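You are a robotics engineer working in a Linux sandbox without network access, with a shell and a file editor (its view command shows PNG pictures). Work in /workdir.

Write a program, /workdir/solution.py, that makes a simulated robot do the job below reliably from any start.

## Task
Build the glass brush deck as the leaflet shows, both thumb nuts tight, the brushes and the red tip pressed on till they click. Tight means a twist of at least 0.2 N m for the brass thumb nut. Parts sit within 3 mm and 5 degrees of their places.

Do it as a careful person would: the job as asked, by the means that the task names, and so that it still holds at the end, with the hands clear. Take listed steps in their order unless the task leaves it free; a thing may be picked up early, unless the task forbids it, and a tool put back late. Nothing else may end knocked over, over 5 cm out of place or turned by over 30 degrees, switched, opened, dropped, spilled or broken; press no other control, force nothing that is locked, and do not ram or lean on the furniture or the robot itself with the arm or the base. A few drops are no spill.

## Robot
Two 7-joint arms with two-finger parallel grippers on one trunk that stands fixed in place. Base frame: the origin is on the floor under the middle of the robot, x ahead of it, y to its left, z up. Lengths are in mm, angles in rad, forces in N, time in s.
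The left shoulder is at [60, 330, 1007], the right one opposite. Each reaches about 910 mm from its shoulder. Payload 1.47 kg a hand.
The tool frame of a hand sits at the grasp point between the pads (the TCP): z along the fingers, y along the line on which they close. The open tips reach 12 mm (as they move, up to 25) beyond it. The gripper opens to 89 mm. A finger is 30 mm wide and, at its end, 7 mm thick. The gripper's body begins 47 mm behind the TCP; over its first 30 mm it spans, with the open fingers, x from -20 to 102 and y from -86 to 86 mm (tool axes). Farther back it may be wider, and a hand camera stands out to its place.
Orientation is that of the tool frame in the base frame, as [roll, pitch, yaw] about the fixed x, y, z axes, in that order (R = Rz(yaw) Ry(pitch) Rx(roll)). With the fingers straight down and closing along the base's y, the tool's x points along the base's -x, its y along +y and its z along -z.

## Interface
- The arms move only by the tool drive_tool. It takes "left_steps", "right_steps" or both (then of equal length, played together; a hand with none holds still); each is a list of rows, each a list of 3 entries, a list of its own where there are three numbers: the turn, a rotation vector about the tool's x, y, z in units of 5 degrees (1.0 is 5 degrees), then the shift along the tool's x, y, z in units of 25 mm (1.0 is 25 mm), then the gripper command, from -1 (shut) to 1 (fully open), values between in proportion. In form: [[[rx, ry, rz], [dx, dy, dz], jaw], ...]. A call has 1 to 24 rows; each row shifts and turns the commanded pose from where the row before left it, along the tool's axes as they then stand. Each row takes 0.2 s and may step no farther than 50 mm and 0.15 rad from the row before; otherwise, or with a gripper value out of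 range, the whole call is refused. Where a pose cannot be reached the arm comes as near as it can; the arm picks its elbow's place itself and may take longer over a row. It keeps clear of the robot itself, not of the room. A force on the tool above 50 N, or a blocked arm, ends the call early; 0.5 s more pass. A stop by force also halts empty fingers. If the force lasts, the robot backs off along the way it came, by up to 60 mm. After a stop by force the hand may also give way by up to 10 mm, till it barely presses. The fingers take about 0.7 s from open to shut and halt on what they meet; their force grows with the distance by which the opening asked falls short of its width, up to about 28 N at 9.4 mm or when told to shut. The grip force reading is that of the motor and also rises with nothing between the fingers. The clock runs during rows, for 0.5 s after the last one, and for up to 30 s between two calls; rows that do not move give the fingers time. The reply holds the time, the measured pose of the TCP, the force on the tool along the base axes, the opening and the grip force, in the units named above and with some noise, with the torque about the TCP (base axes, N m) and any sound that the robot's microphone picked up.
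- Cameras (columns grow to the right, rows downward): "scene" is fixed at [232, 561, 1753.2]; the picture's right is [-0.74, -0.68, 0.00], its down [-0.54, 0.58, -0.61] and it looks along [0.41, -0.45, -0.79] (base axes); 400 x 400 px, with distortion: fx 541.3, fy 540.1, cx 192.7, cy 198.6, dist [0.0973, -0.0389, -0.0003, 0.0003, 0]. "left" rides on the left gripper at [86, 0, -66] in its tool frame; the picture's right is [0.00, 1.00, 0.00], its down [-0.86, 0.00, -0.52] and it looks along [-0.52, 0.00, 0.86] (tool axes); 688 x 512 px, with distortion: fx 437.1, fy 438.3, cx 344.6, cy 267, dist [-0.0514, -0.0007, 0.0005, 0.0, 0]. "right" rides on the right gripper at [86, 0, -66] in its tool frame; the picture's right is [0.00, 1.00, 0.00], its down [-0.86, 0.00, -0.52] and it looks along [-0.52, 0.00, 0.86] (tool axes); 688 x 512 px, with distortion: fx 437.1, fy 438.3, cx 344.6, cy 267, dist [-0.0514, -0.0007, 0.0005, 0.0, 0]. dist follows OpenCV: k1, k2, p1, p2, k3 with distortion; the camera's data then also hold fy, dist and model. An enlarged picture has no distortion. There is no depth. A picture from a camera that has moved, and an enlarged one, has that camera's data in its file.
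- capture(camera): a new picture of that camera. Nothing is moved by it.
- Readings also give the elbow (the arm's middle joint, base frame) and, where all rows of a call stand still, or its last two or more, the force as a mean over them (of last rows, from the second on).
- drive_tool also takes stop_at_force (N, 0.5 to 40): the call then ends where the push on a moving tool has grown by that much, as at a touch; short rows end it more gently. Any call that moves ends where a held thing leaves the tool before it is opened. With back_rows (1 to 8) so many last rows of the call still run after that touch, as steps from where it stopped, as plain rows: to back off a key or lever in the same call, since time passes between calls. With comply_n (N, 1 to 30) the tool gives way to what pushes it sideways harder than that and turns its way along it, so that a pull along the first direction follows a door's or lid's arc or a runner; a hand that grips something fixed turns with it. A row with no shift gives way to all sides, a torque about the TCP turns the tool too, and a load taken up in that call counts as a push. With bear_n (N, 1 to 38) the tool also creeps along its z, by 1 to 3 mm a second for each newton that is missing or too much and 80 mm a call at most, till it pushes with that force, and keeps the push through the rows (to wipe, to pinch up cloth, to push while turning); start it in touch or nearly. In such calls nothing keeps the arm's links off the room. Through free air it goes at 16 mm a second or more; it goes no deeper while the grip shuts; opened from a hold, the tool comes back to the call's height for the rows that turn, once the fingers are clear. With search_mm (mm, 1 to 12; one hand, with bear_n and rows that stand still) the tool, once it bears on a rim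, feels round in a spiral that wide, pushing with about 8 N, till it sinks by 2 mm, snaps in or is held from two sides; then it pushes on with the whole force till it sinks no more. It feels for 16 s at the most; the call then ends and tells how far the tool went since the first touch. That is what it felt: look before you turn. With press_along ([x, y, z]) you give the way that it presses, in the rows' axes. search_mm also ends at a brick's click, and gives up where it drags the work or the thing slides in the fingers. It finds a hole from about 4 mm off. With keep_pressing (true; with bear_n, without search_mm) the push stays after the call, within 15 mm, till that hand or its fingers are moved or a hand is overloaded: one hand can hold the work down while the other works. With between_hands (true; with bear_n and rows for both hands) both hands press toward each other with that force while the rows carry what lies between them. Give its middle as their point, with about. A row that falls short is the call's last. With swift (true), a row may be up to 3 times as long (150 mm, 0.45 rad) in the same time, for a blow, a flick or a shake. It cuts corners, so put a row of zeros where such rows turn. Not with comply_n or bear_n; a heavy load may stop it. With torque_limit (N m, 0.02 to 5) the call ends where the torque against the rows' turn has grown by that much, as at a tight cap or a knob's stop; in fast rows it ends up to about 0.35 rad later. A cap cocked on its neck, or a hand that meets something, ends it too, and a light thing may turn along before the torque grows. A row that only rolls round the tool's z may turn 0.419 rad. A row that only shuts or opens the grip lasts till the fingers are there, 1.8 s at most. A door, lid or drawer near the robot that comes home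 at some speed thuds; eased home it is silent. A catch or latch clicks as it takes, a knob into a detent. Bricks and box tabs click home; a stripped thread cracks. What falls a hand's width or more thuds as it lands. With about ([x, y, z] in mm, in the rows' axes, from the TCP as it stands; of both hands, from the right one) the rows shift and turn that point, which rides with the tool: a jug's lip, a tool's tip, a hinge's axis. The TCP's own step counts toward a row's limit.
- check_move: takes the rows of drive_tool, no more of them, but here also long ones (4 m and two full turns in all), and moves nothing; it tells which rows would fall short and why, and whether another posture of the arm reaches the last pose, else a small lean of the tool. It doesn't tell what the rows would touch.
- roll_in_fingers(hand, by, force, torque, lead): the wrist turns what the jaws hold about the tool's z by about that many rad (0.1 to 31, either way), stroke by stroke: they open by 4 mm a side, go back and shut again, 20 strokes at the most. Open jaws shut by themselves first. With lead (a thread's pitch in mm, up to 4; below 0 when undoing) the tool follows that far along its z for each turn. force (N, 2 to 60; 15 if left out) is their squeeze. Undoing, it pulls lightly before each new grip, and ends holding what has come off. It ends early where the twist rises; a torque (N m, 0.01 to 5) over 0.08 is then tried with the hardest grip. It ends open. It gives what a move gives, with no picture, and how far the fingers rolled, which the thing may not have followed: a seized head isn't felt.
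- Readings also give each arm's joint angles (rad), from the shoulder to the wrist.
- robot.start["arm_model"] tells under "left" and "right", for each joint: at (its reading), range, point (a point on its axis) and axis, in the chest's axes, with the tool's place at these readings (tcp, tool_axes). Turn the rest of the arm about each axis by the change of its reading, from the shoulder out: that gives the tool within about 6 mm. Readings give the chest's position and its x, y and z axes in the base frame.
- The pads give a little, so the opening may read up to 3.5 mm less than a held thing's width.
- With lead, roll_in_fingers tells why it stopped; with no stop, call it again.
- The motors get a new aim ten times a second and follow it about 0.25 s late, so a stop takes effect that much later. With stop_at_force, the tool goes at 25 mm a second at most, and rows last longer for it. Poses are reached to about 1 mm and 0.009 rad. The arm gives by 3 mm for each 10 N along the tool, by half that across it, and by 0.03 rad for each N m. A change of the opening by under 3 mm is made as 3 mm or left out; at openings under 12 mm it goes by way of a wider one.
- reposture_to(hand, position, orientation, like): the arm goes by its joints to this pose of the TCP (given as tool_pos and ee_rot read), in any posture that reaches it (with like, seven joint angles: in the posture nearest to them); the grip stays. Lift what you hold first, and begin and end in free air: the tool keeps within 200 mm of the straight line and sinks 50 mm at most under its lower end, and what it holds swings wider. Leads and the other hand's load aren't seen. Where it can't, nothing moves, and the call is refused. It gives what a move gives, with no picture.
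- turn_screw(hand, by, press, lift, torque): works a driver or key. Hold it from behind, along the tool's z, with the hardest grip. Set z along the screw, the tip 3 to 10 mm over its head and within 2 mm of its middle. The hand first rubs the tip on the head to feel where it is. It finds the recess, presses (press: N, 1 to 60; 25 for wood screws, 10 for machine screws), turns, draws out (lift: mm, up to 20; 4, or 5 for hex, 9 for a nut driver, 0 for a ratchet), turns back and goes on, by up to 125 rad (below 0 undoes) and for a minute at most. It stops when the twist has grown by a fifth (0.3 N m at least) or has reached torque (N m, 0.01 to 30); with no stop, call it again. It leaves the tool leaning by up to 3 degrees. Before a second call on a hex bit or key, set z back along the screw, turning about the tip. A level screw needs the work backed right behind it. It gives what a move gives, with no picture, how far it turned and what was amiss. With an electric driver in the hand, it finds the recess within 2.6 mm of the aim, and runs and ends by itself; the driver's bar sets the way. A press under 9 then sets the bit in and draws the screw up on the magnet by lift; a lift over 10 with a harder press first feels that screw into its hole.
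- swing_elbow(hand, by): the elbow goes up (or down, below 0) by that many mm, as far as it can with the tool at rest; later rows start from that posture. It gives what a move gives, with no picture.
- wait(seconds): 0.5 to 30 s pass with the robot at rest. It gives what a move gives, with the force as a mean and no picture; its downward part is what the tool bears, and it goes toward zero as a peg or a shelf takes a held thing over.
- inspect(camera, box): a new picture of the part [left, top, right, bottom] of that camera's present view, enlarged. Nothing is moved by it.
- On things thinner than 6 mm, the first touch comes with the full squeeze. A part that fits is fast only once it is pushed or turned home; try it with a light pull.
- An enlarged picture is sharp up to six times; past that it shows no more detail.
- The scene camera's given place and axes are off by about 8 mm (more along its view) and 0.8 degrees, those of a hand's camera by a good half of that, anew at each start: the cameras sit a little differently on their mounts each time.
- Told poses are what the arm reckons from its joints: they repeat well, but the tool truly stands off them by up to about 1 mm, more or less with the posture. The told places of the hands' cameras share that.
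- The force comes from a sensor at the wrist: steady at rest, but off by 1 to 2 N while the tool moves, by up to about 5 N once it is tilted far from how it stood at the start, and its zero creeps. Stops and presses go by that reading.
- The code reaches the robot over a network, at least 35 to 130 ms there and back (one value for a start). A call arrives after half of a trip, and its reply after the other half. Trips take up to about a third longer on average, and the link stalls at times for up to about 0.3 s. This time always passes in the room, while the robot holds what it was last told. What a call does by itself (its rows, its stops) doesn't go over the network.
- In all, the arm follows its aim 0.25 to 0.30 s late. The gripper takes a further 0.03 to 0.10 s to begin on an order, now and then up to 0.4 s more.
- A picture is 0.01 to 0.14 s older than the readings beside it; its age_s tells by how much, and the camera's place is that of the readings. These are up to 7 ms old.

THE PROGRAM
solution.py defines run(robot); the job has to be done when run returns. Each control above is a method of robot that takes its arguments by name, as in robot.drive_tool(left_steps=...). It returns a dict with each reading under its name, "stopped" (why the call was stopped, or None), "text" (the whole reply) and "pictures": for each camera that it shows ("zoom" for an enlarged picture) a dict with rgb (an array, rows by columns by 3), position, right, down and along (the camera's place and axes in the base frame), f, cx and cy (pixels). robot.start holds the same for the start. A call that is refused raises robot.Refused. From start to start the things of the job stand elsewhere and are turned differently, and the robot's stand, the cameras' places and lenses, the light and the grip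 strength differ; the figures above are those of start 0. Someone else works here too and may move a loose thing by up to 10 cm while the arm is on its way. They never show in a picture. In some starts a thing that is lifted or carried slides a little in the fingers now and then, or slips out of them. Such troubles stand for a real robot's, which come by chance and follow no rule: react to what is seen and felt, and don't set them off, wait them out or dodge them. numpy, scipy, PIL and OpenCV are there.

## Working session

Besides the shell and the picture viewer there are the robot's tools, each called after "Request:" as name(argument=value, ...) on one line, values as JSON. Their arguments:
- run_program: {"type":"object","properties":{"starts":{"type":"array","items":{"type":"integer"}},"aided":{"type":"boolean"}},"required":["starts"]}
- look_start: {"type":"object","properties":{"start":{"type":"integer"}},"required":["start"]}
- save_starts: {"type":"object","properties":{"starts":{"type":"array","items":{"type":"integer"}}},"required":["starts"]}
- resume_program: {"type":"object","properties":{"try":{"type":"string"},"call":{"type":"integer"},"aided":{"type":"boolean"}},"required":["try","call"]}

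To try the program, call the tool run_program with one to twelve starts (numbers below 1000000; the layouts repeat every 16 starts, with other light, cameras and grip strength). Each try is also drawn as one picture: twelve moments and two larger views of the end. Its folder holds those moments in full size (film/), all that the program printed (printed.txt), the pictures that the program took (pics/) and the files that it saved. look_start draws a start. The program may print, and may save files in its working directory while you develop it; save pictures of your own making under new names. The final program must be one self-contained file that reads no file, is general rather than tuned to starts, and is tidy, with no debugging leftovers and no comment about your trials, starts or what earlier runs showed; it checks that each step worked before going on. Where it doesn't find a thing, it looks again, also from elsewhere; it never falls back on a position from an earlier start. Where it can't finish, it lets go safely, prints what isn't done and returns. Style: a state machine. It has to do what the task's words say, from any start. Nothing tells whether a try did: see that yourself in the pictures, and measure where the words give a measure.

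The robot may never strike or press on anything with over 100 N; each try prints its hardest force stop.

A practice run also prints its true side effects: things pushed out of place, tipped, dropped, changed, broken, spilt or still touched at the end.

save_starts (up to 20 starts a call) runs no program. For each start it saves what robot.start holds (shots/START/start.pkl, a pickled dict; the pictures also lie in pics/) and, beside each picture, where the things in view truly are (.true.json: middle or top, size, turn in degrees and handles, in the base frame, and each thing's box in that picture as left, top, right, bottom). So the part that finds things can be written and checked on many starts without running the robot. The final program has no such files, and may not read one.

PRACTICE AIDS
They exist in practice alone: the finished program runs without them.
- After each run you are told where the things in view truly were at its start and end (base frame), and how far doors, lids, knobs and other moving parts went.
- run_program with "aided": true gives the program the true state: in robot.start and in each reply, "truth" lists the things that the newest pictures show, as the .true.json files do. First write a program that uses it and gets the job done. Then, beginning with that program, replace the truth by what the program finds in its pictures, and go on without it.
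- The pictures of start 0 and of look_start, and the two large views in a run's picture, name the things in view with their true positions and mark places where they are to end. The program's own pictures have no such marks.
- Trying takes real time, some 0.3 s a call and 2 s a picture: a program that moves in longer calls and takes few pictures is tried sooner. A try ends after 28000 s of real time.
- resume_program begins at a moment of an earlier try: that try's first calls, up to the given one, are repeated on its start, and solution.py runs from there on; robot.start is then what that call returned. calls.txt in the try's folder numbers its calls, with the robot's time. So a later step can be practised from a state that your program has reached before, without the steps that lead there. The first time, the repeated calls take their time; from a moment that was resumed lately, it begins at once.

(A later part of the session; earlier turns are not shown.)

```bash
cd /workdir; cat dev/p1_base.py; cat dev/p3_model.py
```

```text
"""Builds the glass brush deck: five wheels, the plate, two nuts, the tall brush, its tip and four short brushes."""
from collections import namedtuple

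import cv2
import numpy as np
from scipy.optimize import least_squares
from scipy.sparse.csgraph import shortest_path
from scipy.spatial.transform import Rotation

UP = np.array([0.0, 0.0, 1.0])
SHOULDER = {'left': np.array([60.0, 330.0]), 'right': np.array([60.0, -330.0])}
CAMERA_AT = np.array([86.0, 0.0, -66.0])
LEAN = 0.545  # with the fingers leaning so far, the hand's camera looks straight down
FINGER_END = 25.0
CORNER = np.array([-15.0, 0.0, FINGER_END])  # the lowest edge of leaning fingers
FULL_OPENING = 89.0
UPRIGHT_REACH, REACH_PER_LEAN, LEANING_REACH = 712.0, 260.0, 820.0
WRIST, WRIST_REACH = 228.0, 675.0  # the wrist lies so far behind the tool, and so far at most from the shoulder
CLEAR_Z = 1005.0  # a tool at this height passes over everything of the kit


class Setback(Exception):
    """A step went wrong in a way that another try may mend."""


# ---------------------------------------------------------------- geometry
# A pose is x, y, yaw, the height of the thing's foot, and its tilt about x and y.

def turn(vector):
    return Rotation.from_rotvec(vector).as_matrix()


def turn_between(a, b):
    """Rotation vector, in the axes of a, that takes a to b."""
    return Rotation.from_matrix(a.T @ b).as_rotvec()


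def attitude(heading, lean=LEAN):
    """Tool axes with level jaws, the fingers leaning towards `heading`, the camera on that side."""
    return turn(UP * heading) @ np.diag([1.0, -1.0, -1.0]) @ turn([0.0, lean, 0.0])


def at(xy, z):
    return np.array([xy[0], xy[1], z], float)


def toward(heading):
    return np.array([np.cos(heading), np.sin(heading), 0.0])


def apart(a, b):
    return float(np.hypot(a[0] - b[0], a[1] - b[1]))


def wrap(angle, period=2 * np.pi):
    return (angle + period / 2) % period - period / 2


def pose_at(xy, z, yaw=0.0):
    return np.array([xy[0], xy[1], yaw, z, 0.0, 0.0])


def axes_of(pose):
    return turn([pose[4], pose[5], 0.0]) @ turn(UP * pose[2])


def pose_from(foot, axes):
    tilt = np.arccos(np.clip(axes[2, 2], -1, 1)) * toward(np.arctan2(axes[1, 2], axes[0, 2]) + np.pi / 2)
    level = turn(-tilt) @ axes
    return np.r_[foot[:2], np.arctan2(level[1, 0], level[0, 0]), foot[2], tilt[:2]]


def tilt_of(pose):
    return float(np.hypot(*pose[4:]))


def placed(pose, points):
    """Points of a thing's own frame in the base frame."""
    return np.asarray(points, float) @ axes_of(pose).T + at(pose, pose[3])


def plain(values):
    return [float(v) for v in values]


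def route(start, goal, posts, shoulder, margin=72.0):
    """Corners of a short level way from start to goal that keeps off the posts, or None."""
    ring = np.array([toward(a)[:2] for a in np.arange(12) * np.pi / 6])
    rooms = [min(margin, apart(post, start) - 1, apart(post, goal) - 1) for post in posts]
    corners = [post[:2] + (room + 8) * way for post, room in zip(posts, rooms) for way in ring]
    nodes = np.array([start[:2], goal[:2]] + [c for c in corners if apart(c, shoulder) < LEANING_REACH])
    legs = nodes[None] - nodes[:, None]
    lengths = np.linalg.norm(legs, axis=2) + 1e-6
    costs = lengths + 20.0
    for post, room in zip(posts, rooms):
        offset = (post[:2] - nodes)[:, None]
        share = np.clip(np.sum(offset * legs, 2) / lengths ** 2, 0, 1)
        costs[np.linalg.norm(offset - share[..., None] * legs, axis=2) < room] = np.inf
    before = shortest_path(costs, indices=1, return_predecessors=True)[1]
    way = [0]
    while way[-1] > 1 or len(way) == 1:
        way.append(before[way[-1]])
    return nodes[way[1:]] if way[-1] == 1 else None


# ---------------------------------------------------------------- the arms

class Hand:
    """One arm with its gripper and camera."""

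    def __init__(self, robot, side):
        self.robot, self.side, self.shoulder = robot, side, SHOULDER[side]
        self.mount = np.zeros(6)
        self.opening = FULL_OPENING
        self.aim = np.eye(3)
        self.grip = None
        self.parked = False
        self.sounds = ''
        self.read(robot.start)

    def read(self, reply):
        self.pos = np.array(reply[self.side + '_tool_pos'], float)
        self.rot = Rotation.from_euler('xyz', reply[self.side + '_ee_rot']).as_matrix()
        self.force = np.array(reply.get(self.side + '_mean force', reply[self.side + '_ft_force']), float)
        self.width = reply[self.side + '_gripper_width']
        self.twist = np.abs(reply[self.side + '_joint angles'])[[2, 4]].max()  # of the upper arm or the forearm
        self.sounds += str(reply.get('heard') or '')
        if np.linalg.norm(turn_between(self.aim, self.rot)) > 0.014:
            self.aim = self.rot
        self.parked = False
        watch(self, reply)  #dev
        return reply.get('stopped')

    def bearing(self, point):
        return float(np.arctan2(point[1] - self.shoulder[1], point[0] - self.shoulder[0]))

    def row(self, shift=(0, 0, 0), spin=(0, 0, 0)):
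        jaw = float(np.clip(2 * self.opening / FULL_OPENING - 1, -1, 1))
        return [plain(np.degrees(spin) / 5), plain(np.divide(shift, 25)), jaw]

    def drive(self, rows, **options):
        return self.read(self.robot.drive_tool(**{self.side + '_steps': rows}, **options))

    def go(self, pos, rot=None, step=35.0, **options):
        """Straight move; returns why it stopped, or None."""
        rot = self.aim if rot is None else rot
        shift, spin = np.asarray(pos, float) - self.pos, turn_between(self.aim, rot)
        count = int(max(1, np.ceil(np.linalg.norm(shift) / step), np.ceil(np.linalg.norm(spin) / 0.13)))
        rows = [self.row((self.aim @ turn(spin * k / count)).T @ shift / count, spin / count) for k in range(count)]
        rows.append(self.row())
        stopped = None
        while rows and not stopped:
            self.aim = rot
            stopped, rows = self.drive(rows[:24], **options), rows[24:]
        return stopped

    def settle(self, pos, point=(0, 0, 0)):
        """Trims the position until a point that rides with the tool is at `pos`."""
        for gain in (1.0, 0.7, 0.7, 0.7):
            error = pos - self.pos - self.rot @ point
            if np.linalg.norm(error[:2]) < 0.5 and abs(error[2]) < 1.2:
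                return
            self.go(self.pos + gain * error)
        if apart(pos, self.pos + self.rot @ point) > 2.5:
            raise Setback('the arm falls short')

    def rise(self, z):
        if z > self.pos[2] + 2:
            self.go(at(self.pos, z))

    def reposture(self, pos, rot):
        """Goes to a pose by the joints, with the elbow up."""
        sign = 1 if self.side == 'right' else -1
        bearing, heading = self.bearing(pos), np.arctan2(rot[0, 1], -rot[1, 1])
        like = [sign * bearing, 0.3, 0.0, 1.9, 0.0, 0.6, sign * wrap(bearing - heading)]
        self.aim = rot
        self.read(self.robot.reposture_to(hand=self.side, position=plain(pos), like=plain(like),
                                          orientation=plain(Rotation.from_matrix(rot).as_euler('xyz'))))

    def swing_towards(self, pos, rot):
        """Goes by the joints to a high pose from which `pos` lies straight ahead."""
        self.rise(CLEAR_Z)
        ahead = toward(self.bearing(pos))
        reach = min(max(apart(pos, self.shoulder) - 40, 470), 540 + WRIST * rot[:, 2] @ ahead)
        self.reposture(at(self.shoulder, CLEAR_Z) + reach * ahead, rot)

    def untwist(self, level):
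        """Brings the elbow up again, at this height and near the shoulder, and comes back to the same pose."""
        pos = self.pos
        self.rise(level)
        high = self.pos
        near = high - toward(self.bearing(high)) * max(0.0, apart(high, self.shoulder) - 570)
        self.go(near)
        self.reposture(near, self.aim)
        self.go(high)
        self.go(pos, step=25)

    def reaches(self, pos, rot):
        return np.linalg.norm(pos - WRIST * rot[:, 2] - at(self.shoulder, CLEAR_Z)) < WRIST_REACH

    def set_jaws(self, opening):
        self.opening = opening
        self.drive([self.row()] * 3)

    def downward(self):
        """The way to push, in the tool's axes: slanted, because a loaded arm springs outwards."""
        way = self.rot.T @ (-UP - 0.3 * toward(self.bearing(self.pos)))
        return way / np.linalg.norm(way)

    def press(self, force, **options):
        self.drive([self.row()] * 10, bear_n=force, press_along=plain(self.downward()), **options)

    def ease(self):
        """Takes a push off again; the arm springs by about a millimetre for each newton."""
        for _ in range(5):
            if self.force[2] > 3:
                self.drive([self.row(-self.downward() * min(self.force[2], 25))] + [self.row()] * 3)

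    def tug(self):
        """Pulls lightly and tells whether the held thing stays down."""
        height, pull = self.pos[2], max(self.force[2], 0) + 4
        self.drive([self.row(-self.downward() * pull)] + [self.row()] * 3)
        fast = self.pos[2] - height < 1.5
        self.drive([self.row(self.downward() * 4)] + [self.row()] * 3)
        return fast

    def roll(self, by, **options):
        """Turns what is between the jaws; tells whether the twist reached the torque asked for."""
        return 'torque asked for' in str(self.read(self.robot.roll_in_fingers(hand=self.side, by=by, **options)))

    def hold(self, pose):
        """Notes where the held thing sits in the fingers."""
        self.grip = self.rot.T @ (at(pose, pose[3]) - self.pos), self.rot.T @ axes_of(pose)

    def held(self):
        """The present pose of the held thing."""
        return pose_from(self.pos + self.rot @ self.grip[0], self.rot @ self.grip[1])

    def bring(self, pose, **options):
        """Moves the held thing to a pose."""
        rot = axes_of(pose) @ self.grip[1].T
        return self.go(at(pose, pose[3]) - rot @ self.grip[0], rot, **options)

    @staticmethod
    def viewpoint(target, height, heading):
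        """The tool's pose that puts the camera so high over a point."""
        rot = attitude(heading)
        return target + UP * height - rot @ CAMERA_AT, rot

    def shape(self):
        """Points all over the gripper and its camera, in the tool's axes."""
        half = self.opening / 2
        slices = ((25, -15, 15, half, half + 7), (8, -15, 15, half, half + 12), (-10, -15, 15, half, half + 15),
                  (-25, -8, 8, half, half + 32), (-38, -22, 24, 0, half + 48), (-60, -25, 28, 0, half + 48),
                  (-50, 72, 102, 0, 16), (-80, -53, 102, 0, 20), (-100, -33, 33, 0, 55), (-145, -40, 40, 0, 50))
        return np.array([(x, side * y, z) for z, back, front, inner, outer in slices for side in (1, -1)
                         for x in np.linspace(back, front, 2 + (front - back) // 12)
                         for y in np.linspace(inner, outer, 2 + int(outer - inner) // 12)])

    def look(self):
        view = View(self.robot.capture(camera=self.side)['pictures'][self.side], self.mount)
        for side in (1, -1):
            finger = [(x, side * (self.width / 2 + y), z) for x in (-16, 16)
                      for y, z in ((0, FINGER_END + 1), (12, FINGER_END + 1), (0, -25), (36, -25))]
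            view.cover(self.pos + finger @ self.rot.T)
        keep(self, view)  #dev
        return view


# ---------------------------------------------------------------- the kit
# The case's own x is along its short side. Its outlines carry true heights, those of parts start at the foot.

MIDDLE = [(0.0, 0.0)]
CORNERS = [(42.0, 42.0), (-42.0, 42.0), (42.0, -42.0), (-42.0, -42.0)]
STUDS = [(0.0, -78.0), (0.0, 78.0)]
TABS = [(-66.0, 0.0), (66.0, 0.0)]
TABLE_Z, BOARD_Z, WHEEL_Z, RIM_Z, DECK_Z, BRUSH_Z, STUD_Z, SPINDLE_Z = 740, 748, 758, 778, 781, 784, 797, 808
ALL_YAWS = np.radians(np.arange(-90, 90, 2.0))


def tab_outline(z):
    left, right = (box(6, 14, z + 19, 1, -1, tab, margin=2, gap=1.5) + box(6, 14, z, 1, 1, tab, margin=2, gap=1.5)
                   for tab in TABS)
    return left + right


RIM = box(81.8, 93.8, RIM_Z - 0.4)
OPEN_CASE = RIM + box(78.2, 90.2, RIM_Z - 0.4, 1) + rings(STUDS, 9.0, RIM_Z, 0, 20)
SHUT_CASE = (RIM + box(78.2, 90.2, RIM_Z - 0.4, 1, sides=(0, 2)) + box(74, 92, DECK_Z, -1, sides=(0, 2))
             + tab_outline(DECK_Z))
BOLTED_CASE = SHUT_CASE + rings(STUDS, 13.1, DECK_Z + 15, 0, 32) + rings(STUDS, 3.8, DECK_Z + 15, 1, 16)

# What the gripper must keep off, as upright cylinders: x, y, radius, top.
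CASE_BULK = ([(x, y, 3, RIM_Z) for x, y, _ in box(80, 92, 0, margin=0, gap=10).points]
             + [(*place, 5, SPINDLE_Z) for place in MIDDLE + CORNERS] + [(*place, 9, STUD_Z) for place in STUDS])
PLATE_BULK = ([(x, y, 18, 3) for x in np.linspace(-56, 56, 5) for y in np.linspace(-74, 74, 6)]
              + [(*tab, 14, 22) for tab in TABS])

# A form is how a fallen part looks from above in one attitude. foot, axes: the part's own frame within it.
Form = namedtuple('Form', 'outline patch foot axes yaws')


def tipped(profile, circles, skin, tilt):
    """The form of a turned part with this profile, these edges and these coloured rings, each as (radius, height)."""
    radii, heights = np.transpose(profile)
    axes = turn([0.0, tilt, 0.0])
    foot = np.array([-np.sin(tilt) * heights[-1] / 2, 0, np.max(radii * np.sin(tilt) - heights * np.cos(tilt))])

    def in_sight(points):
        rays = points[:, None] + np.arange(3, 120, 1.5)[:, None] * axes[2]
        return np.all(np.hypot(rays[..., 0], rays[..., 1]) > np.interp(rays[..., 2], heights, radii, 0, 0) - 0.5, 1)

    def hoops(pairs):
        return [rings(MIDDLE, radius, z, count=int(12 + 2 * radius) if radius > 5 else 48) for radius, z in pairs]

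    points = [hoop.points for hoop in hoops(circles)]
    tangents = [np.cross(UP, hoop.normals) for hoop in hoops(circles)]
    for (r0, z0), (r1, z1) in zip(profile, profile[1:]):
        length = np.hypot(r1 - r0, z1 - z0)
        for side in (1, -1) if z1 > z0 + 1 else ():
            way = np.array([0, side * (r1 - r0), z1 - z0]) / length
            points.append((0, side * r0, z0) + np.outer(np.arange(1.2, length - 0.5, 1.8), way))
            tangents.append(np.tile(way, (len(points[-1]), 1)))
    points, normals = np.vstack(points), np.cross(np.vstack(tangents) @ axes.T, UP)
    spread = np.linalg.norm(normals, axis=1)
    keep = in_sight(points) & (spread > 0.45)
    points, normals = points[keep] @ axes.T + foot, normals[keep] / spread[keep, None]
    offsets = points - points[:, None]
    keep = ~np.any((np.hypot(offsets[..., 0], offsets[..., 1]) < 1.8) & (offsets[..., 2] > 2.4), 1)
    patch = np.vstack([hoop.points for hoop in hoops(skin)])
    yaws = np.arange(0, 2 * np.pi, np.pi / 18) if np.sin(tilt) > 0.01 else (0.0,)
    return Form(Outline(points[keep], normals[keep]), patch[in_sight(patch)] @ axes.T + foot, foot, axes, yaws)


# outline: as seen from above. in_hand: as seen between the jaws. patch: where its colour shows.
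# pinch: height of the fingers' lowest edge over the foot. width: what the jaws read on it.
# waist, girth: the height and the width at which it is taken when it has fallen over.
Part = namedtuple('Part', 'name outline in_hand patch colour radius height pinch width profile forms waist girth')


def is_white(r, g, b):
    return r < 1.3 * b and g < 1.3 * r


def wheel(name, colour):
    outline = rings(MIDDLE, 28.6, 7, 1, 48) + rings(MIDDLE, 25.4, 8, -1, 48) + rings(MIDDLE, 4.3, 19, 1, 20)
    profile = [(25.4, 0), (28.6, 1), (28.6, 7), (25.4, 8), (11, 8), (11, 20)]
    circles = [(4.3, 0), (25.4, 0), (28.6, 1), (28.6, 7), (25.4, 8), (11, 20), (4.3, 20)]
    forms = [tipped(profile, circles, [(18, 0.5), (18, 7.5), (11, 14)], tilt)
             for tilt in (0, 0.35, 0.7, 1.1, np.pi / 2, 2.1, 2.55, np.pi)]
    return Part(name, outline, outline, rings(MIDDLE, 20, 8).points, colour, 29, 20, 10, 22, profile, forms, 4, 57)


def brush(name, colour, height, end):
    stem = rings(MIDDLE, 8.82, height - 1.5, -1, 40, facing=-1) + rings(MIDDLE, 9, height - 19, -1, 12, facing=1)
    lowest_bristles = rings(MIDDLE, 24.5, 21, 0, 32, 0, 0.9)
    crown = height - 21.5
    profile = [(11, 0), (11, 14.5), (25, 14.5), (25, crown), (8.8, crown), (8.8, end)]
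    forms = [tipped(profile, [(11, 0), (25, 14.5), (25, crown), (8.5, end)],
                    [(24, 30), (24, 60), (18, crown)], tilt) for tilt in (0, 0.5, 0.9, 1.25, np.pi / 2, 1.95)]
    return Part(name, stem, lowest_bristles, rings(MIDDLE, 15, height - 20).points, colour, 26, height, height - 15, 18,
                profile, forms, height / 2 + 10, 49)


NUT_OUTLINE = rings(MIDDLE, 13.1, 15, 0, 32) + rings(MIDDLE, 3.8, 15, 1, 16)
NUT_PROFILE = [(8.5, 0), (8.5, 5), (13.1, 5), (13.1, 15)]
TIP_PROFILE = [(14, 0), (14, 15), (12.5, 19), (9, 22), (3, 23.5)]
NUT_FORMS = [tipped(NUT_PROFILE, [(3.8, 0), (8.5, 0), (13.1, 5), (13.1, 15), (3.8, 15)],
                    [(11, 5.5), (12.4, 10), (8.5, 14.5)], tilt) for tilt in (0, 0.4, 0.85, np.pi / 2, 2.6, np.pi)]
TIP_FORMS = [tipped(TIP_PROFILE, [(9.5, 0), (13.6, 0), (14, 11)] if tilt else [(14.1, 12)],
                    [(11.5, 0.5), (13.2, 6), (8, 20.5)], tilt) for tilt in (0, np.pi / 2, 2.1, 2.55, np.pi)]
PLATE_OUTLINE = box(74, 92, 3) + rings(MIDDLE + CORNERS, 4.5, 3, 1, 16) + rings(STUDS, 3.5, 3, 1, 12)
PLATE_PATCH = rings(MIDDLE, 19, 3).points
PLATE_FORMS = [Form(Outline(*PLATE_OUTLINE.at(pose), PLATE_OUTLINE.sign), placed(pose, PLATE_PATCH), UP * pose[3],
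                    axes_of(pose), np.arange(0, 2 * np.pi if tilt_of(pose) else np.pi, 0.06))
               for pose in ((0, 0, 0, 0, 0, 0), (0, 0, 0, 33, 0.36, 0), (0, 0, 0, 26, 0, 0.36))]

ORANGE = wheel('orange wheel', lambda r, g, b: r > 1.3 * b)
WHITE = wheel('white wheel', is_white)
PLATE = Part('deck plate', PLATE_OUTLINE, PLATE_OUTLINE, PLATE_PATCH, is_white, 118, 22, 5, 28, [], PLATE_FORMS, 0, 0)
NUT = Part('thumb nut', NUT_OUTLINE, NUT_OUTLINE, rings(MIDDLE, 8.5, 15).points,
           lambda r, g, b: 0.8 * g < r < 1.55 * g and r > 0.85 * b, 14, 15, 2.5, 26, NUT_PROFILE, NUT_FORMS, 10, 26)
TALL = brush('tall black brush', lambda r, g, b: max(r, g, b) < 130 and b < 1.5 * r, 131, 129)
SHORT = brush('short blue brush', lambda r, g, b: b > 1.6 * r and b > 1.2 * g, 101, 100.5)
TIP = Part('red tip', rings(MIDDLE, 14.1, 12, 0, 32),
           rings(MIDDLE, 13.9, 1, 0, 16, 0, 1.0) + rings(MIDDLE, 14.5, 14.5, 0, 16, np.pi, 1.0),
           rings(MIDDLE, 8.5, 18).points, lambda r, g, b: r > 1.55 * max(g, b),
           15, 23, 4, 28, TIP_PROFILE, TIP_FORMS, 7, 28)

# place: in the case's frame. entry: the top of what it goes on. seat: where its foot comes to rest.
# finish: the state that makes it fast.
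Step = namedtuple('Step', 'part place entry seat finish')
STEPS = ([Step(ORANGE, MIDDLE[0], SPINDLE_Z, WHEEL_Z, 'release')]
         + [Step(WHITE, place, SPINDLE_Z, WHEEL_Z, 'release') for place in CORNERS]
         + [Step(PLATE, MIDDLE[0], SPINDLE_Z, RIM_Z, 'release')]
         + [Step(NUT, place, STUD_Z, DECK_Z + 7, 'release') for place in STUDS]
         + [Step(TALL, MIDDLE[0], SPINDLE_Z, BRUSH_Z, 'click')]
         + [Step(TIP, MIDDLE[0], BRUSH_Z + TALL.height, BRUSH_Z + TALL.height - 11, 'click')]
         + [Step(SHORT, place, SPINDLE_Z, BRUSH_Z, 'click') for place in CORNERS])
```

```bash
cd /workdir; sed -n '355,412p' runs/074_start1006/calls.txt | cut -c1-200; cat dev/x_dev.py; cat dev/build.sh; cat dev/final.sh; ls dev
```

```text
355 876.5 s capture
356 879.7 s drive_tool
357 879.9 s capture
358 881.7 s drive_tool
359 883.4 s drive_tool
360 883.5 s capture
361 886.0 s drive_tool
362 887.0 s drive_tool
363 888.9 s drive_tool
364 891.7 s drive_tool
365 891.8 s capture
366 893.1 s drive_tool
367 894.8 s drive_tool
368 897.5 s drive_tool
369 900.2 s drive_tool
370 903.4 s drive_tool
371 904.8 s drive_tool
372 906.2 s drive_tool
373 907.5 s drive_tool
374 909.4 s reposture_to
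375 910.9 s drive_tool
376 911.0 s capture
377 912.3 s drive_tool
378 912.4 s capture
379 914.3 s drive_tool
380 915.4 s drive_tool
381 916.4 s drive_tool
382 916.5 s capture
383 918.3 s drive_tool
384 919.9 s drive_tool
385 920.1 s capture
386 921.5 s drive_tool
387 924.3 s drive_tool
388 925.5 s drive_tool
389 926.8 s drive_tool
390 926.9 s capture
391 928.2 s drive_tool
392 929.2 s drive_tool
393 930.3 s drive_tool
394 932.4 s drive_tool
395 935.0 s drive_tool
396 936.5 s drive_tool
397 937.9 s drive_tool
398 939.4 s drive_tool
399 940.6 s drive_tool
400 941.9 s drive_tool
401 944.4 s reposture_to
402 945.8 s drive_tool
403 946.0 s capture
404 947.3 s drive_tool
405 947.4 s capture
406 949.1 s drive_tool
407 949.2 s capture
408 951.0 s drive_tool
409 952.6 s drive_tool
410 952.7 s capture
411 954.2 s drive_tool
412 957.6 s drive_tool


import pickle, time, copy
np.set_printoptions(suppress=True, precision=2, linewidth=200)
_log, _jlog = open('log.txt', 'w'), open('joints.txt', 'w')
_ctx = {'state': '', 'job': None, 'n': 0, 't': 0, 'views': [], 'snaps': {}}
_PARTS = {s.part.name: s.part for s in STEPS}
def trace(*a):
    s = ' '.join(f'{x:.2f}' if isinstance(x, (float, np.floating)) else str(x) for x in a)
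    _log.write(f"{_ctx['t']:.0f} #{_ctx['n']} [{_ctx['job'].done if _ctx['job'] else ''}{_ctx['state']}] {s}\n"); _log.flush()
def note(job):
    _ctx['state'], _ctx['job'] = job.state, job
    snap = {k: v for k, v in vars(job).items() if k not in ('robot', 'hands', 'hand', 'loose', 'part') and not callable(v)}
    snap['loose'] = [(p.name, q) for p, q in job.loose]; snap['hand'] = job.hands.index(job.hand)
    snap['hands'] = [{k: v for k, v in vars(h).items() if k != 'robot'} for h in job.hands]
    _ctx['snaps'][_ctx['n']] = copy.deepcopy(snap)
    pickle.dump(_ctx['snaps'], open('snaps.pkl', 'wb'))
def restore(robot, folder, n):
    import glob
    snap = pickle.load(open(glob.glob(f'/workdir/runs/{folder}*')[0] + '/snaps.pkl', 'rb'))[n]
    job = Job.__new__(Job); fresh = None
    try: fresh = Job(robot)
    except KeyError: pass
    job = fresh or job
    job.robot = robot
    hands = []
    for d in snap.pop('hands'):
        h = Hand.__new__(Hand); vars(h).update(d); h.robot = robot; hands.append(h)
    job.hands, job.hand = hands, hands[snap.pop('hand')]
    job.loose = [(_PARTS[p], q) for p, q in snap.pop('loose')]
    job.fallen, job.tried, job.lean, job.home = set(), [], LEAN, snap['source']
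    if 'home' not in snap:
        snap.pop('bays', 0)
        first = [v for k, v in sorted(pickle.load(open('/workdir/runs/030_start25/snaps.pkl', 'rb')).items()) if v['state'] == 'find'][0]
        job.bays = [q for p, q in first['loose'] if 'wheel' in p or 'nut' in p or 'tip' in p]
    for h in hands: h.twist = 0.0
    vars(job).update(snap); job.part = job.step.part; _ctx['n'] = n; _ctx['job'] = job
    return job
def watch(hand, reply):
    _ctx['n'] += reply is not hand.robot.start; _ctx['t'] = reply['t']
    _jlog.write(f"{_ctx['n']} {_ctx['job'].done if _ctx['job'] else 0} {_ctx['state'] or '-'} {hand.side} " + ' '.join(f'{v:.0f}' for v in hand.pos) + f" {np.arctan2(hand.rot[0, 1], -hand.rot[1, 1]):.2f} " + ' '.join(f'{v:.2f}' for v in reply[hand.side + '_joint angles']) + '\n'); _jlog.flush()
    s = reply.get('stopped'); odd = {k: str(v)[:90] for k, v in reply.items() if 'reach' in k or (k == 'heard' and v != 'snap') or 'short' in k}
    if s and 'as much as was asked' not in s and 'torque asked' not in s: odd['stopped'] = s[:110]
    if odd: trace('!!', hand.side, hand.pos, hand.width, odd)
def keep(hand, view):
    _ctx['n'] += 1; job = _ctx['job']
    _ctx['views'].append(dict(n=_ctx['n'], state=_ctx['state'], done=job.done, fitted=job.fitted, side=hand.side, mount=hand.mount, case=job.case, pos=hand.pos, rot=hand.rot,
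                              width=hand.width, held=hand.held() if hand.grip else None, source=job.source))
    pickle.dump(_ctx['views'], open('views.pkl', 'wb'))
#!/bin/bash
cd /workdir/dev; cat p[0-9]_*.py "$@" > ../solution.py; python3 -m py_compile ../solution.py
#!/bin/bash
cd /workdir/dev; cat p[0-9]_*.py | grep -v '#dev$' > ../solution.py; python3 -m py_compile ../solution.py
awk 'length>120{print FILENAME": "FNR": "length}' ../solution.py; grep -n 'trace\|note(\|watch(\|keep(\|#dev' ../solution.py; python3 -m pyflakes ../solution.py 2>&1 | head; wc -l ../solution.py
M.pkl
a.png
b.png
build.sh
c.png
d.png
dv.py
ex.sh
final.sh
kin.py
lg.sh
lib0.py
m1.py
mont.py
old
p1_base.py
p2_vis.py
p3_model.py
p4_job.py
scenes.png
sub.py
t1.py
t10.py
t11.py
t12.py
t13.py
t14.py
t15.py
t16.py
t17.py
t18.py
t19.py
t2.py
t20.py
t21.py
t22.py
t23.py
t24.py
t25.py
t26.py
t27.py
t28.py
t29.py
t3.py
t30.py
t31.py
t32.py
t33.py
t34.py
t35.py
t4.py
t5.py
t6.py
t7.py
t8.py
t9.py
v0.py
x006.npy
x1.py
x10.py
x11.py
x12.py
x13.py
x14.py
x15.py
x16.py
x17.py
x18.py
x19.py
x2.py
x20.py
x21.py
x22.py
x23.py
x24.py
x25.py
x26.py
x27.py
x28.py
x3.py
x4.py
x5.py
x6.py
x7.py
x8.py
x9.py
x_common.py
x_dev.py
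x_drop.py
x_tmp.py
```

```bash
cd /workdir; sed -n '300,402p' dev/p4_job.py
```

```text
            hits = search(view, part.outline, pose_at(guess, BOARD_Z + 6), half, ALL_YAWS, 2.0, 2)
            matches = [fit([view], part.outline, pose, range(6), (6.0, 3.5, 2.0, 1.2, 1.0)) for _, pose in hits]
        else:
            hits = search(view, part.outline, pose_at(guess, BOARD_Z), half, count=2 + int(half / 25))
            matches = [fit_standing(view, part, pose) for score, pose in hits if score > 0.3]
        for share, pose in matches:  #dev
            trace('  spot ' + part.name, share, pose, view.colour(placed(pose, part.patch))) if half < 100 and share > 0.5 else 0  #dev
        return [pose for share, pose in matches
                if share > 0.6 and part.colour(*view.colour(placed(pose, part.patch))) and not self.on_case(pose)]

    def spot_fallen(self, views, guess, half):
        """The loose parts of the kind in work near `guess` if such a one has fallen, the surest first."""
        part = self.part
        seats = [middle(part, pose) for kind, pose in self.standing()[:self.fitted] if kind is part]
        return [pose for pose in (fit_fallen(views, part, guess, half) if part.name in self.fallen else [])
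                if all(apart(middle(part, pose), seat) > 8 or middle(part, pose)[2] > seat[2] + 9 for seat in seats)]

    def survey(self, place):
        """Notes all loose parts that show from one lookout."""
        self.use_hand_near(place).opening = FULL_OPENING
        view = self.look_down(at(place, BOARD_Z), 350)
        kinds = {step.part.name: step.part for step in STEPS[self.fitted:]}.values()
        upright = [(part, pose) for part in kinds for pose in self.spot(view, part, place, 240)]
        fallen = [(self.part, pose) for pose in self.spot_fallen([view], place, 60 + self.part.radius / 2)]
        for part, pose in upright + fallen:
            self.forget(part, pose)
            self.loose.append((part, pose))
        trace('survey', np.array(place[:2]), *[f'{p.name.split()[-2]}{q[[0, 1, 3]].round()}' + (f'T{tilt_of(q):.1f}' if tilt_of(q) > 0.1 else '') for p, q in self.loose if not self.fallen or p is self.part])  #dev

    def forget(self, part, pose):
        self.loose = [(p, q) for p, q in self.loose
                      if p is not part or apart(middle(p, q), middle(p, pose)) > part.radius + 5]

    def pick_out(self, guess):
        """Measures the part in work from two sides; tells whether it is where it was noted."""
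        part = self.part
        strayed = part.name in self.fallen and self.home is not None
        hand = self.use_hand_near(0.7 * guess + 0.3 * self.home if strayed else guess)
        hand.opening = part.width + 18
        top = at(middle(part, guess), max(cylinder[3] for cylinder in bulk(part, guess)))
        height = 220 if part is PLATE or is_brush(part) and is_toppled(part, guess) else 170
        aside = 60 * toward(hand.bearing(guess) + np.pi / 2)
        views = [self.look_down(top + aside, height, afresh=True), self.look_down(top, height)]
        self.forget(part, guess)
        roughs = self.spot(views[1], part, guess, 25)
        if not (roughs and is_brush(part)) or is_toppled(part, guess):
            roughs = self.spot_fallen(views, top, 25)[:1] or roughs
        if not roughs:
            return False
        trace('rough', roughs[0])  #dev
        if is_toppled(part, roughs[0]):
            self.source = roughs[0]
            return True
        if part is PLATE or is_wheel(part) or tilt_of(roughs[0]) > 0.3:
            free = range(6) if part is PLATE else (0, 1, 3, 4, 5)
        else:
            free, roughs = (0, 1, 3), [pose_at(rough, rough[3]) for rough in roughs]
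        share, pose = best_of([fit(views, part.outline, rough, free) for rough in roughs])
        trace('picked', share, pose)  #dev
        if tilt_of(pose) < 0.04:
            pose[4:] = 0
        for level in (BOARD_Z, TABLE_Z):
            if abs(pose[3] - level) < 3 and tilt_of(pose) == 0:
                pose[3] = level
        self.source = pose
        return share > 0.55

    def free_side(self):
        """The part's pose with its x turned to the way from which the fingers come at it best, and their lean."""
        part, pose = self.part, self.source
        bearing, choices = self.hand.bearing(pose), []
        for swing in [wrap(pose[2] - bearing, np.pi)] if part is PLATE else np.linspace(-2.6, 2.6, 27):
            for lean in (LEAN,) if part is PLATE or is_brush(part) else (LEAN, -0.2, 0.2, 0.8, 1.0):
                choice = np.r_[pose[:2], bearing + swing, pose[3:]]
                above, pos, rot = grasp_pose(part, choice, lean)
                merit = min(self.merit(above, rot), self.merit(pos, rot)) - abs(swing) - 6 * (lean != LEAN)
                choices.append((merit, choice, lean))
        trace('free side', *best_of(choices)) if best_of(choices)[0] < 45.7 else 0  #dev
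        return best_of(choices)[1:]

    def side_grasp(self):
        """The tool's pose across the waist of the toppled part, and the lean at which the part would stand upright."""
        hand, part, pose = self.hand, self.part, self.source
        waist, shape = placed(pose, UP * part.waist), hand.shape()
        ground = pose[3] + np.min(np.array(part.profile) @ (-np.sin(tilt_of(pose)), np.cos(tilt_of(pose))))
        choices = []
        for spin in np.arange(0, 2 * np.pi, np.pi / 16):
            for lean in np.arange(-1.95 if is_brush(part) else 0.45, 3.7, 0.1):
                rot = axes_of(pose) @ attitude(spin, lean)
                pos = waist - rot @ WAIST_AT
                lift = max(0.0, ground + 1.5 - np.min(pos[2] + shape @ rot[2]))
                swing = abs(wrap(np.arctan2(rot[0, 1], -rot[1, 1]) - hand.bearing(pos)))
                if rot[2, 2] < -0.8 and lift < 11 and swing < 2.75:
                    merit = (self.merit(pos + UP * lift, rot) - 8 * max(lean, -1.4 * lean, FLAT_LEAN)
                             - 3 * max(0.0, 0.6 - lean) - 0.5 * lift - 6 * abs(rot[2, 1]) - 0.3 * swing)
                    choices.append((merit, pos + UP * lift, rot, lean))
        if not choices:
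            raise Setback('it lies where it cannot be taken')
        trace('side grasp', best_of(choices)[0], best_of(choices)[1], best_of(choices)[2][:, 2], best_of(choices)[3], len(choices))  #dev
        return best_of(choices)[1:]

    def free_bay(self, barred):
        """The tool's pose for setting the held part down, as upright as can be, where there is most room."""
```

```bash
cd /workdir; cat dev/p2_vis.py; cat dev/dv.py; cat dev/lg.sh; cat dev/sub.py; cat dev/ex.sh
```

```text
# ---------------------------------------------------------------- seeing

class View:
    """A picture and its camera, whose told place is corrected by `mount` (turn, shift)."""

    def __init__(self, picture, mount, clear=None):
        self.picture = picture
        self.rgb = picture['rgb'].astype(np.float32)
        self.clear = np.ones(self.rgb.shape[:2], np.uint8) if clear is None else clear
        self.clear[:4] = self.clear[-4:] = self.clear[:, :4] = self.clear[:, -4:] = 0
        self.focal = np.array([picture['f'], picture.get('fy', picture['f'])])
        self.centre = np.array([picture['cx'], picture['cy']])
        self.dist = np.array(picture.get('dist', np.zeros(5)), float)
        self.remount(mount)

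    def remount(self, mount):
        told = np.array([self.picture[k] for k in ('right', 'down', 'along')], float).T
        self.mount = mount
        self.pos = np.array(self.picture['position'], float) + told @ mount[3:6]
        self.axes = told @ turn(mount[:3])
        return self

    def combed(self):
        """The same view with the light gaps between bristles closed."""
        rgb = cv2.morphologyEx(self.rgb, cv2.MORPH_OPEN, cv2.getStructuringElement(cv2.MORPH_ELLIPSE, (9, 9)))
        return View({**self.picture, 'rgb': rgb}, self.mount, self.clear)

    def project(self, points):
        local = (np.asarray(points, float) - self.pos) @ self.axes
        depth = np.maximum(local[..., 2], 1.0)
        x, y = np.clip(local[..., 0] / depth, -1.5, 1.5), np.clip(local[..., 1] / depth, -1.5, 1.5)
        k1, k2, p1, p2, k3 = self.dist
        r2 = x * x + y * y
        radial = 1 + r2 * (k1 + r2 * (k2 + r2 * k3))
        bent = np.stack([x * radial + 2 * p1 * x * y + p2 * (r2 + 2 * x * x),
                         y * radial + 2 * p2 * x * y + p1 * (r2 + 2 * y * y)], -1)
        return bent * self.focal + self.centre

    def cover(self, points):
        """Marks what a solid with these corners hides."""
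        cv2.fillConvexPoly(self.clear, cv2.convexHull(np.rint(self.project(points)).astype(np.int32)), 0)

    def shows(self, pixels):
        cells = np.clip(np.rint(pixels).astype(int), 0, np.array(self.clear.shape[::-1]) - 1)
        return self.clear[cells[..., 1], cells[..., 0]] > 0

    def sample(self, pixels):
        grid = np.asarray(pixels, np.float32)
        return cv2.remap(self.rgb, grid[..., 0], grid[..., 1], cv2.INTER_LINEAR, borderMode=cv2.BORDER_REPLICATE)

    def colour(self, points):
        pixels = self.project(points)
        shown = self.shows(pixels)
        return np.median(self.sample(pixels[None])[0, shown if shown.any() else ~shown], 0) + 1.0

    def plan(self, centre, half, z, cell):
        """The picture laid on the level plane at height z: colours, what is in view, and each cell's place."""
        ticks = np.arange(-half, half + cell / 2, cell)
        gx, gy = np.meshgrid(centre[0] + ticks, centre[1] + ticks)
        grid = np.stack([gx, gy, np.full_like(gx, z)], -1)
        pixels = self.project(grid)
        return self.sample(pixels), self.shows(pixels), grid

    def edges(self, outline, pose, reach):
        """Looks across an outline for its edge: which points are in view, which have one, where, and the way across."""
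        points, normals = outline.at(pose)
        pixels = self.project(points)
        along = self.project(points + np.cross(UP, normals) * 0.2) - pixels
        along /= np.linalg.norm(along, axis=1, keepdims=True) + 1e-9
        across = np.stack([-along[:, 1], along[:, 0]], 1)
        across *= np.sign(np.sum(across * (self.project(points + normals * 0.2) - pixels), 1))[:, None]
        span = max(2.0, reach * self.focal[0] / np.linalg.norm(points - self.pos, axis=1).mean())
        steps = np.arange(-np.ceil(span) - 2, np.ceil(span) + 2.1, 0.5)
        line = pixels[:, None] + steps[None, :, None] * across[:, None]
        profile = sum(self.sample(line + k * along[:, None]) for k in (-1.0, 0.0, 1.0)) / 3
        profile = cv2.GaussianBlur(profile, (7, 1), 1.2)
        slope = profile[:, 2:] - profile[:, :-2]
        strength = np.linalg.norm(slope, axis=2) / np.sqrt(3)
        strength *= outline.sign[:, None] * slope.sum(2) >= 0
        before, here, after, steps = strength[:, :-2], strength[:, 1:-1], strength[:, 2:], steps[2:-2]
        peaks = np.where((here >= before) & (here > after) & (np.abs(steps) <= span), here, 0.0)
        best = np.argmax(np.sqrt(peaks) * np.exp(-0.5 * (steps / span) ** 2), 1)
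        a, b, c = (v[np.arange(len(best)), best] for v in (before, here, after))
        offset = steps[best] + 0.25 * np.clip((a - c) / np.minimum(a - 2 * b + c, -1e-6), -1, 1)
        seen = self.shows(pixels) & (outline.facing * np.sum(normals * (self.pos - points), 1) >= 0)
        found = seen & (peaks[np.arange(len(best)), best] > 2.5)
        return seen, found, pixels + offset[:, None] * across, across


class Outline:
    """Level edges of a thing, as points with outward normals.

    sign: brighter (+1) or darker (-1) outside. facing: seen only where it faces the camera (+1) or faces away (-1).
    """

    def __init__(self, points, normals, sign=0, facing=0):
        self.points, self.normals = np.asarray(points, float), np.asarray(normals, float)
        self.sign, self.facing = (np.broadcast_to(v, len(self.points)).astype(float) for v in (sign, facing))

    def __add__(self, other):
        return Outline(*(np.concatenate([getattr(self, k), getattr(other, k)])
                         for k in ('points', 'normals', 'sign', 'facing')))

    def at(self, pose):
        return placed(pose, self.points), self.normals @ axes_of(pose).T


def rings(centres, radius, z, sign=0, count=24, middle=0.0, half=np.pi, facing=0):
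    """Circles, or arcs that reach `half` to each side of the direction `middle`."""
    normals = np.array([toward(middle + half * ((2 * k + 1) / count - 1)) for k in range(count)])
    points = np.vstack([at(c, z) + radius * normals for c in centres])
    return Outline(points, np.tile(normals, (len(centres), 1)), sign, facing)


def box(half_x, half_y, z, sign=0, facing=0, centre=(0, 0), sides=range(4), margin=5.0, gap=3.0):
    """A rectangle's sides, counted from +x by quarter turns."""
    points, normals = [], []
    for side in sides:
        out = toward(side * np.pi / 2)
        reach, half = (half_y, half_x) if side % 2 else (half_x, half_y)
        for s in np.linspace(margin - half, half - margin, max(4, int(2 * (half - margin) / gap))):
            points.append(at(centre, z) + reach * out + s * np.cross(UP, out))
            normals.append(out)
    return Outline(points, normals, sign, facing)


def search(view, outline, guess, half, yaws=(0.0,), cell=1.0, count=1, depth=13.0):
    """Best places (score, pose) of an outline within `half` of `guess`, by the directions of edges."""
    level = np.median(outline.points[:, 2])
    flat = np.abs(outline.points[:, 2] - level) < depth
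    level += guess[3]
    stencils = []
    for yaw in yaws:
        points, normals = (v[flat] for v in outline.at(pose_at(guess, guess[3], yaw)))
        rays = points - view.pos
        stencils.append((view.pos + rays * (level - view.pos[2]) / rays[:, 2:] - at(guess, level), normals))
    pad = int(np.ceil(max(np.abs(points).max() for points, _ in stencils) / cell)) + 1
    rgb, shown, grid = view.plan(guess, (int(half / cell) + pad) * cell, level, cell)
    rgb = cv2.GaussianBlur(rgb, (0, 0), 0.9)
    gx, gy = cv2.Sobel(rgb, -1, 1, 0) / 8, cv2.Sobel(rgb, -1, 0, 1) / 8
    energy = (gx * gx + gy * gy).mean(2) + 16.0
    field = np.dstack([(gx * gx - gy * gy).mean(2) / energy, (2 * gx * gy).mean(2) / energy,
                       gx.mean(2) / np.sqrt(energy), gy.mean(2) / np.sqrt(energy)]) * shown[..., None]
    sign, scores = outline.sign[flat], []
    for points, n in stencils:
        weights = np.stack([(n[:, 0] ** 2 - n[:, 1] ** 2) * (sign == 0), 2 * n[:, 0] * n[:, 1] * (sign == 0),
                            n[:, 0] * sign, n[:, 1] * sign], 1) / len(n)
        kernel = np.zeros((2 * pad + 1, 2 * pad + 1, 4), np.float32)
        cells = np.rint(points[:, :2] / cell).astype(int) + pad
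        np.add.at(kernel, (cells[:, 1], cells[:, 0]), weights)
        scores.append(cv2.matchTemplate(field.astype(np.float32), kernel, cv2.TM_CCORR))
    which, score = np.argmax(scores, 0), np.max(scores, 0)
    places = []
    for _ in range(count):
        row, col = np.unravel_index(np.argmax(score), score.shape)
        places.append((float(score[row, col]), pose_at(grid[row + pad, col + pad], guess[3], yaws[which[row, col]])))
        cv2.circle(score, (int(col), int(row)), int(16 / cell), -1.0, -1)
    return places


def gaps(view, outline, pose, edges):
    _, found, pixels, across = edges
    return np.sum((view.project(placed(pose, outline.points[found])) - pixels[found]) * across[found], 1)


def fit(views, outline, pose, free=(0, 1), reaches=(3.0, 1.5, 1.0)):
    """Draws an outline onto the pictures' edges. Gives the share of its visible length that matches, and the pose."""
    unit = np.diag([1.0, 1.0, 0.01, 1.0, 0.02, 0.02])[list(free)]

    def misfits(change):
        return np.concatenate([gaps(view, outline, pose + change @ unit, e) for view, e in zip(views, edges)])

    for reach in reaches:
        edges = [view.edges(outline, pose, reach) for view in views]
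        if min(e[1].sum() for e in edges) < 10:
            return 0.0, pose
        change = least_squares(lambda c: np.r_[misfits(c), 0.05 * c], np.zeros(len(free)),
                               loss='cauchy', f_scale=0.35 * reach + 0.2).x
        pose = pose + change @ unit
    scale = views[0].focal[0] / np.linalg.norm(placed(pose, outline.points).mean(0) - views[0].pos)
    matches = np.sum(np.abs(misfits(np.zeros(len(free)))) < max(0.45 * scale, 0.8))
    return float(matches / sum(max(e[0].sum(), 0.25 * len(outline.points)) for e in edges)), pose


def best_of(results):
    return max(results, key=lambda result: result[0])


def pin_down(view, outline, guess, rises=(0.0,)):
    """Share and exact pose of a large thing near `guess`; its height is free if several `rises` are to be tried."""
    free = (0, 1, 2, 3) if len(rises) > 1 else (0, 1, 2)
    yaws = guess[2] + np.radians(np.arange(-2.4, 2.5, 0.8))
    _, pose = best_of([search(view, outline, pose_at(guess, guess[3] + rise), 7, yaws, 0.8)[0] for rise in rises])
    return best_of([fit([view], outline, start, free, (1.8, 1.2, 1.0)) for start in (pose, guess)])


def solve_mount(views, outline, poses, mount=(0,) * 6):
    """From several views of one thing: the camera's correction, the thing's pose, and each view's share."""
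    unit = np.array([0.002] * 3 + [1.0] * 5 + [0.01])
    state = np.r_[mount, np.median(poses, 0)[:3]] / unit
    edges = [view.edges(outline, pose, 1.2) for view, pose in zip(views, poses)]

    def misfits(x):
        x = x * unit
        return [gaps(v.remount(x[:6]), outline, pose_at(x[6:8], 0, x[8]), e) for v, e in zip(views, edges)]

    for soft in (4.0, 1.0, 0.5):
        state = least_squares(lambda x: np.concatenate(misfits(x) + [0.05 * x[:6]]), state,
                              loss='cauchy', f_scale=soft).x
    shares = [np.sum(np.abs(gap) < 1.2) / max(e[0].sum(), 1) for gap, e in zip(misfits(state), edges)]
    state = state * unit
    return state[:6], pose_at(state[6:8], 0, state[8]), shares


import sys,glob,json,os
sys.path.insert(0,'/workdir/dev')
for _f in sorted(glob.glob('/workdir/dev/p[0-9]_*.py')): pass
exec(compile(''.join(open(f).read() for f in sorted(glob.glob('/workdir/dev/p[0-9]_*.py'))),'core','exec'))
np.set_printoptions(suppress=True,precision=2,linewidth=170)
def pics(run,kind=None):
    out=[]
    for f in sorted(glob.glob(f'/workdir/runs/{run}*/pics/*.json')):
        b=os.path.basename(f)
        if b.startswith('000') or 'true' in b or (kind and kind not in b): continue
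        d=json.load(open(f)); d['rgb']=cv2.imread(f[:-5]+'.png')[...,::-1].copy(); d['name']=b[:-5]; out.append(d)
    return out
def truth(s):
    return [(t['name'],np.array(t['centre']),np.radians(t['yaw']+90)) for t in json.load(open(f'/workdir/shots/{s}/pics/000_scene.true.json'))['things']]
def draw(view,items,sc=2,crop=None):
    im=cv2.resize(view.rgb.astype(np.uint8)[...,::-1],None,fx=sc,fy=sc,interpolation=cv2.INTER_CUBIC)
    for pts,col in items:
        if pts.shape[1]==3: pts=view.project(pts)
        for u,v in pts: cv2.circle(im,(int(round((u+.5)*sc-.5)),int(round((v+.5)*sc-.5))),1 if sc>2 else 0,col,-1)
    if crop: im=im[crop[1]*sc:crop[3]*sc,crop[0]*sc:crop[2]*sc]
    return im
def sheet(ims,cols,name='a'):
    ims=list(ims); h=max(i.shape[0] for i in ims); w=max(i.shape[1] for i in ims)
    ims=[cv2.copyMakeBorder(i,0,h-i.shape[0],0,w-i.shape[1],cv2.BORDER_CONSTANT) for i in ims]
    while len(ims)%cols: ims.append(np.zeros_like(ims[0]))
    cv2.imwrite(f'/workdir/dev/{name}.png',np.vstack([np.hstack(ims[i:i+cols]) for i in range(0,len(ims),cols)]))
import pickle
def views(run):
    d=glob.glob(f'/workdir/runs/{run}*')[0]
    meta=pickle.load(open(d+'/views.pkl','rb'))
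    fs=[f for f in sorted(glob.glob(d+'/pics/*.json')) if not os.path.basename(f).startswith('000') and 'true' not in f]
    fs=fs[len(fs)-len(meta):]
    out=[]
    for m,f in zip(meta,fs):
        m=dict(m); m['file']=f; out.append(m)
    return out
def load(m,mount=None):
    d=json.load(open(m['file'])); d['rgb']=cv2.imread(m['file'][:-5]+'.png')[...,::-1].copy()
    view=View(d,m['mount'] if mount is None else mount)
    for side in (1, -1):
        finger = [(x, side * (m['width'] / 2 + y), z) for x in (-16, 16) for y, z in ((0, FINGER_END + 1), (12, FINGER_END + 1), (0, -25), (36, -25))]
        view.cover(m['pos'] + finger @ m['rot'].T)
    return view
def trace(*a): pass
def label(im,t):
    im=np.ascontiguousarray(im); cv2.putText(im,str(t),(4,16),0,0.5,(0,255,255),1); return im
def small(v,t='',sc=0.6): return label(cv2.resize(v.rgb.astype(np.uint8)[...,::-1],None,fx=sc,fy=sc,interpolation=cv2.INTER_AREA),t)
#!/bin/bash
cut -c1-190 /workdir/runs/$1*/log.txt | grep -v '   form\|hover\|in hand\|\] case\|  spot\|in place 0.[0-4]' | sed -E 's/ +/ /g; s/(black|blue|deck)\[[^]]*\] ?//g' | ${2:-cat}
def sub(f, pairs):
    s=open(f).read()
    for a,b in pairs:
        assert s.count(a)==1,(f,a,s.count(a))
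        s=s.replace(a,b)
    open(f,'w').write(s)
#!/bin/bash
# ex.sh FOLDER CALL PLAN
cd /workdir/dev; echo "def run(robot):
    drops(robot, '$1', $2, $3)" > x27.py; ./build.sh x_dev.py x_drop.py x27.py
```

```bash
cd /workdir; ls -d runs/*start80; grep "\[9" runs/071_start80/log.txt | cut -c1-170; echo; grep "\[9" runs/072_start91/log.txt | cut -c1-170; ls runs/074_start1006/pics | grep png | sed -n '100,200p' | tr '\n' ' '
```

```text
runs/071_start80
830 #347 [9find]   spot red tip 1.00 [ 572.06 -296.98    0.    747.69    0.      0.  ] [198.1   66.66  58.2 ]
830 #347 [9find] rough [ 572.06 -296.98    0.    747.69    0.      0.  ]
830 #347 [9find] picked 0.98 [ 572.16 -297.16    0.    749.98    0.      0.  ]
834 #349 [9grasp] hover 0.75 [-0.53 -0.23  0.    0.    0.    0.  ]
837 #352 [9grasp] in hand 0.97 [ 0.57 -0.89  0.    0.    0.    0.  ] 27.90
846 #357 [9carry] in hand 1.00 [-0.25  0.17  0.    0.    0.    0.  ] 27.90
846 #357 [9carry] case 0.82 [730.59 -25.29  -0.26   0.     0.     0.  ]
852 #363 [9insert] lower [730.47 -25.32   0.43 904.67  -0.     0.  ] 904 [0.3 0.5 1. ]
855 #364 [9click] press 16 [730.39 -25.36   0.43 904.44   0.01  -0.02] [ 1.88  0.95 12.08] 
858 #365 [9click] press 24 [730.92 -24.85   0.43 903.62   0.02  -0.04] [ 5.06  2.05 21.  ] snap
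860 #367 [9click] eased [730.69 -25.06   0.43 903.71   0.    -0.  ] [0.48 0.29 2.47]

849 #348 [9find]   spot red tip 1.00 [ 563.44 -312.52    0.    747.68    0.      0.  ] [200.13 102.55  71.48]
849 #348 [9find] rough [ 563.44 -312.52    0.    747.68    0.      0.  ]
849 #348 [9find] picked 0.92 [ 563.4  -312.56    0.    749.2     0.      0.  ]
853 #351 [9grasp] hover 0.78 [-0.75  0.15  0.    0.    0.    0.  ]
856 #354 [9grasp] in hand 1.00 [0.51 1.31 0.   0.   0.   0.  ] 27.90
863 #358 [9carry] in hand 0.94 [ 0.75 -0.11  0.    0.    0.    0.  ] 27.90
863 #358 [9carry] case 0.87 [685.56 -14.97  -0.56   0.     0.     0.  ]
870 #364 [9insert] lower [686.53 -14.76   0.46 905.56  -0.    -0.01] 904 [ 0.3 -0.9  4.4]
872 #365 [9click] press 16 [686.09 -14.53   0.46 904.06   0.01  -0.03] [ 1.17 -0.19 13.49] snap
875 #367 [9click] eased [686.09 -14.54   0.47 904.48  -0.     0.  ] [-0.34  0.04  0.11]
```

```bash
cd /workdir; python3 - <<'E'
from PIL import Image
import glob
fs=sorted(glob.glob('runs/071_start80/pics/*.png'))
last=[fs[-1],fs[-6]]
fs2=['runs/074_start1006/pics/%s_right.png'%n for n in ('407','410','415','426')]
W=Image.new('RGB',(480*3,357*2))
for i,f in enumerate(last+fs2): W.paste(Image.open(f).convert('RGB').resize((480,357)),((i%3)*480,(i//3)*357))
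W.save('/tmp/tip80.png'); print(last)
E
cp solution.py dev/old/solution_074.py; cd dev; ./build.sh x_dev.py; cat x28.py | head -20
```

```text
['runs/071_start80/pics/514_right.png', 'runs/071_start80/pics/491_right.png']
def run(robot):
    job = restore(robot, '072_start90', 404)
    adv = job.advance
    job.advance = lambda: (adv(), setattr(job, 'done', 14), None)[2]
    job.run()
```

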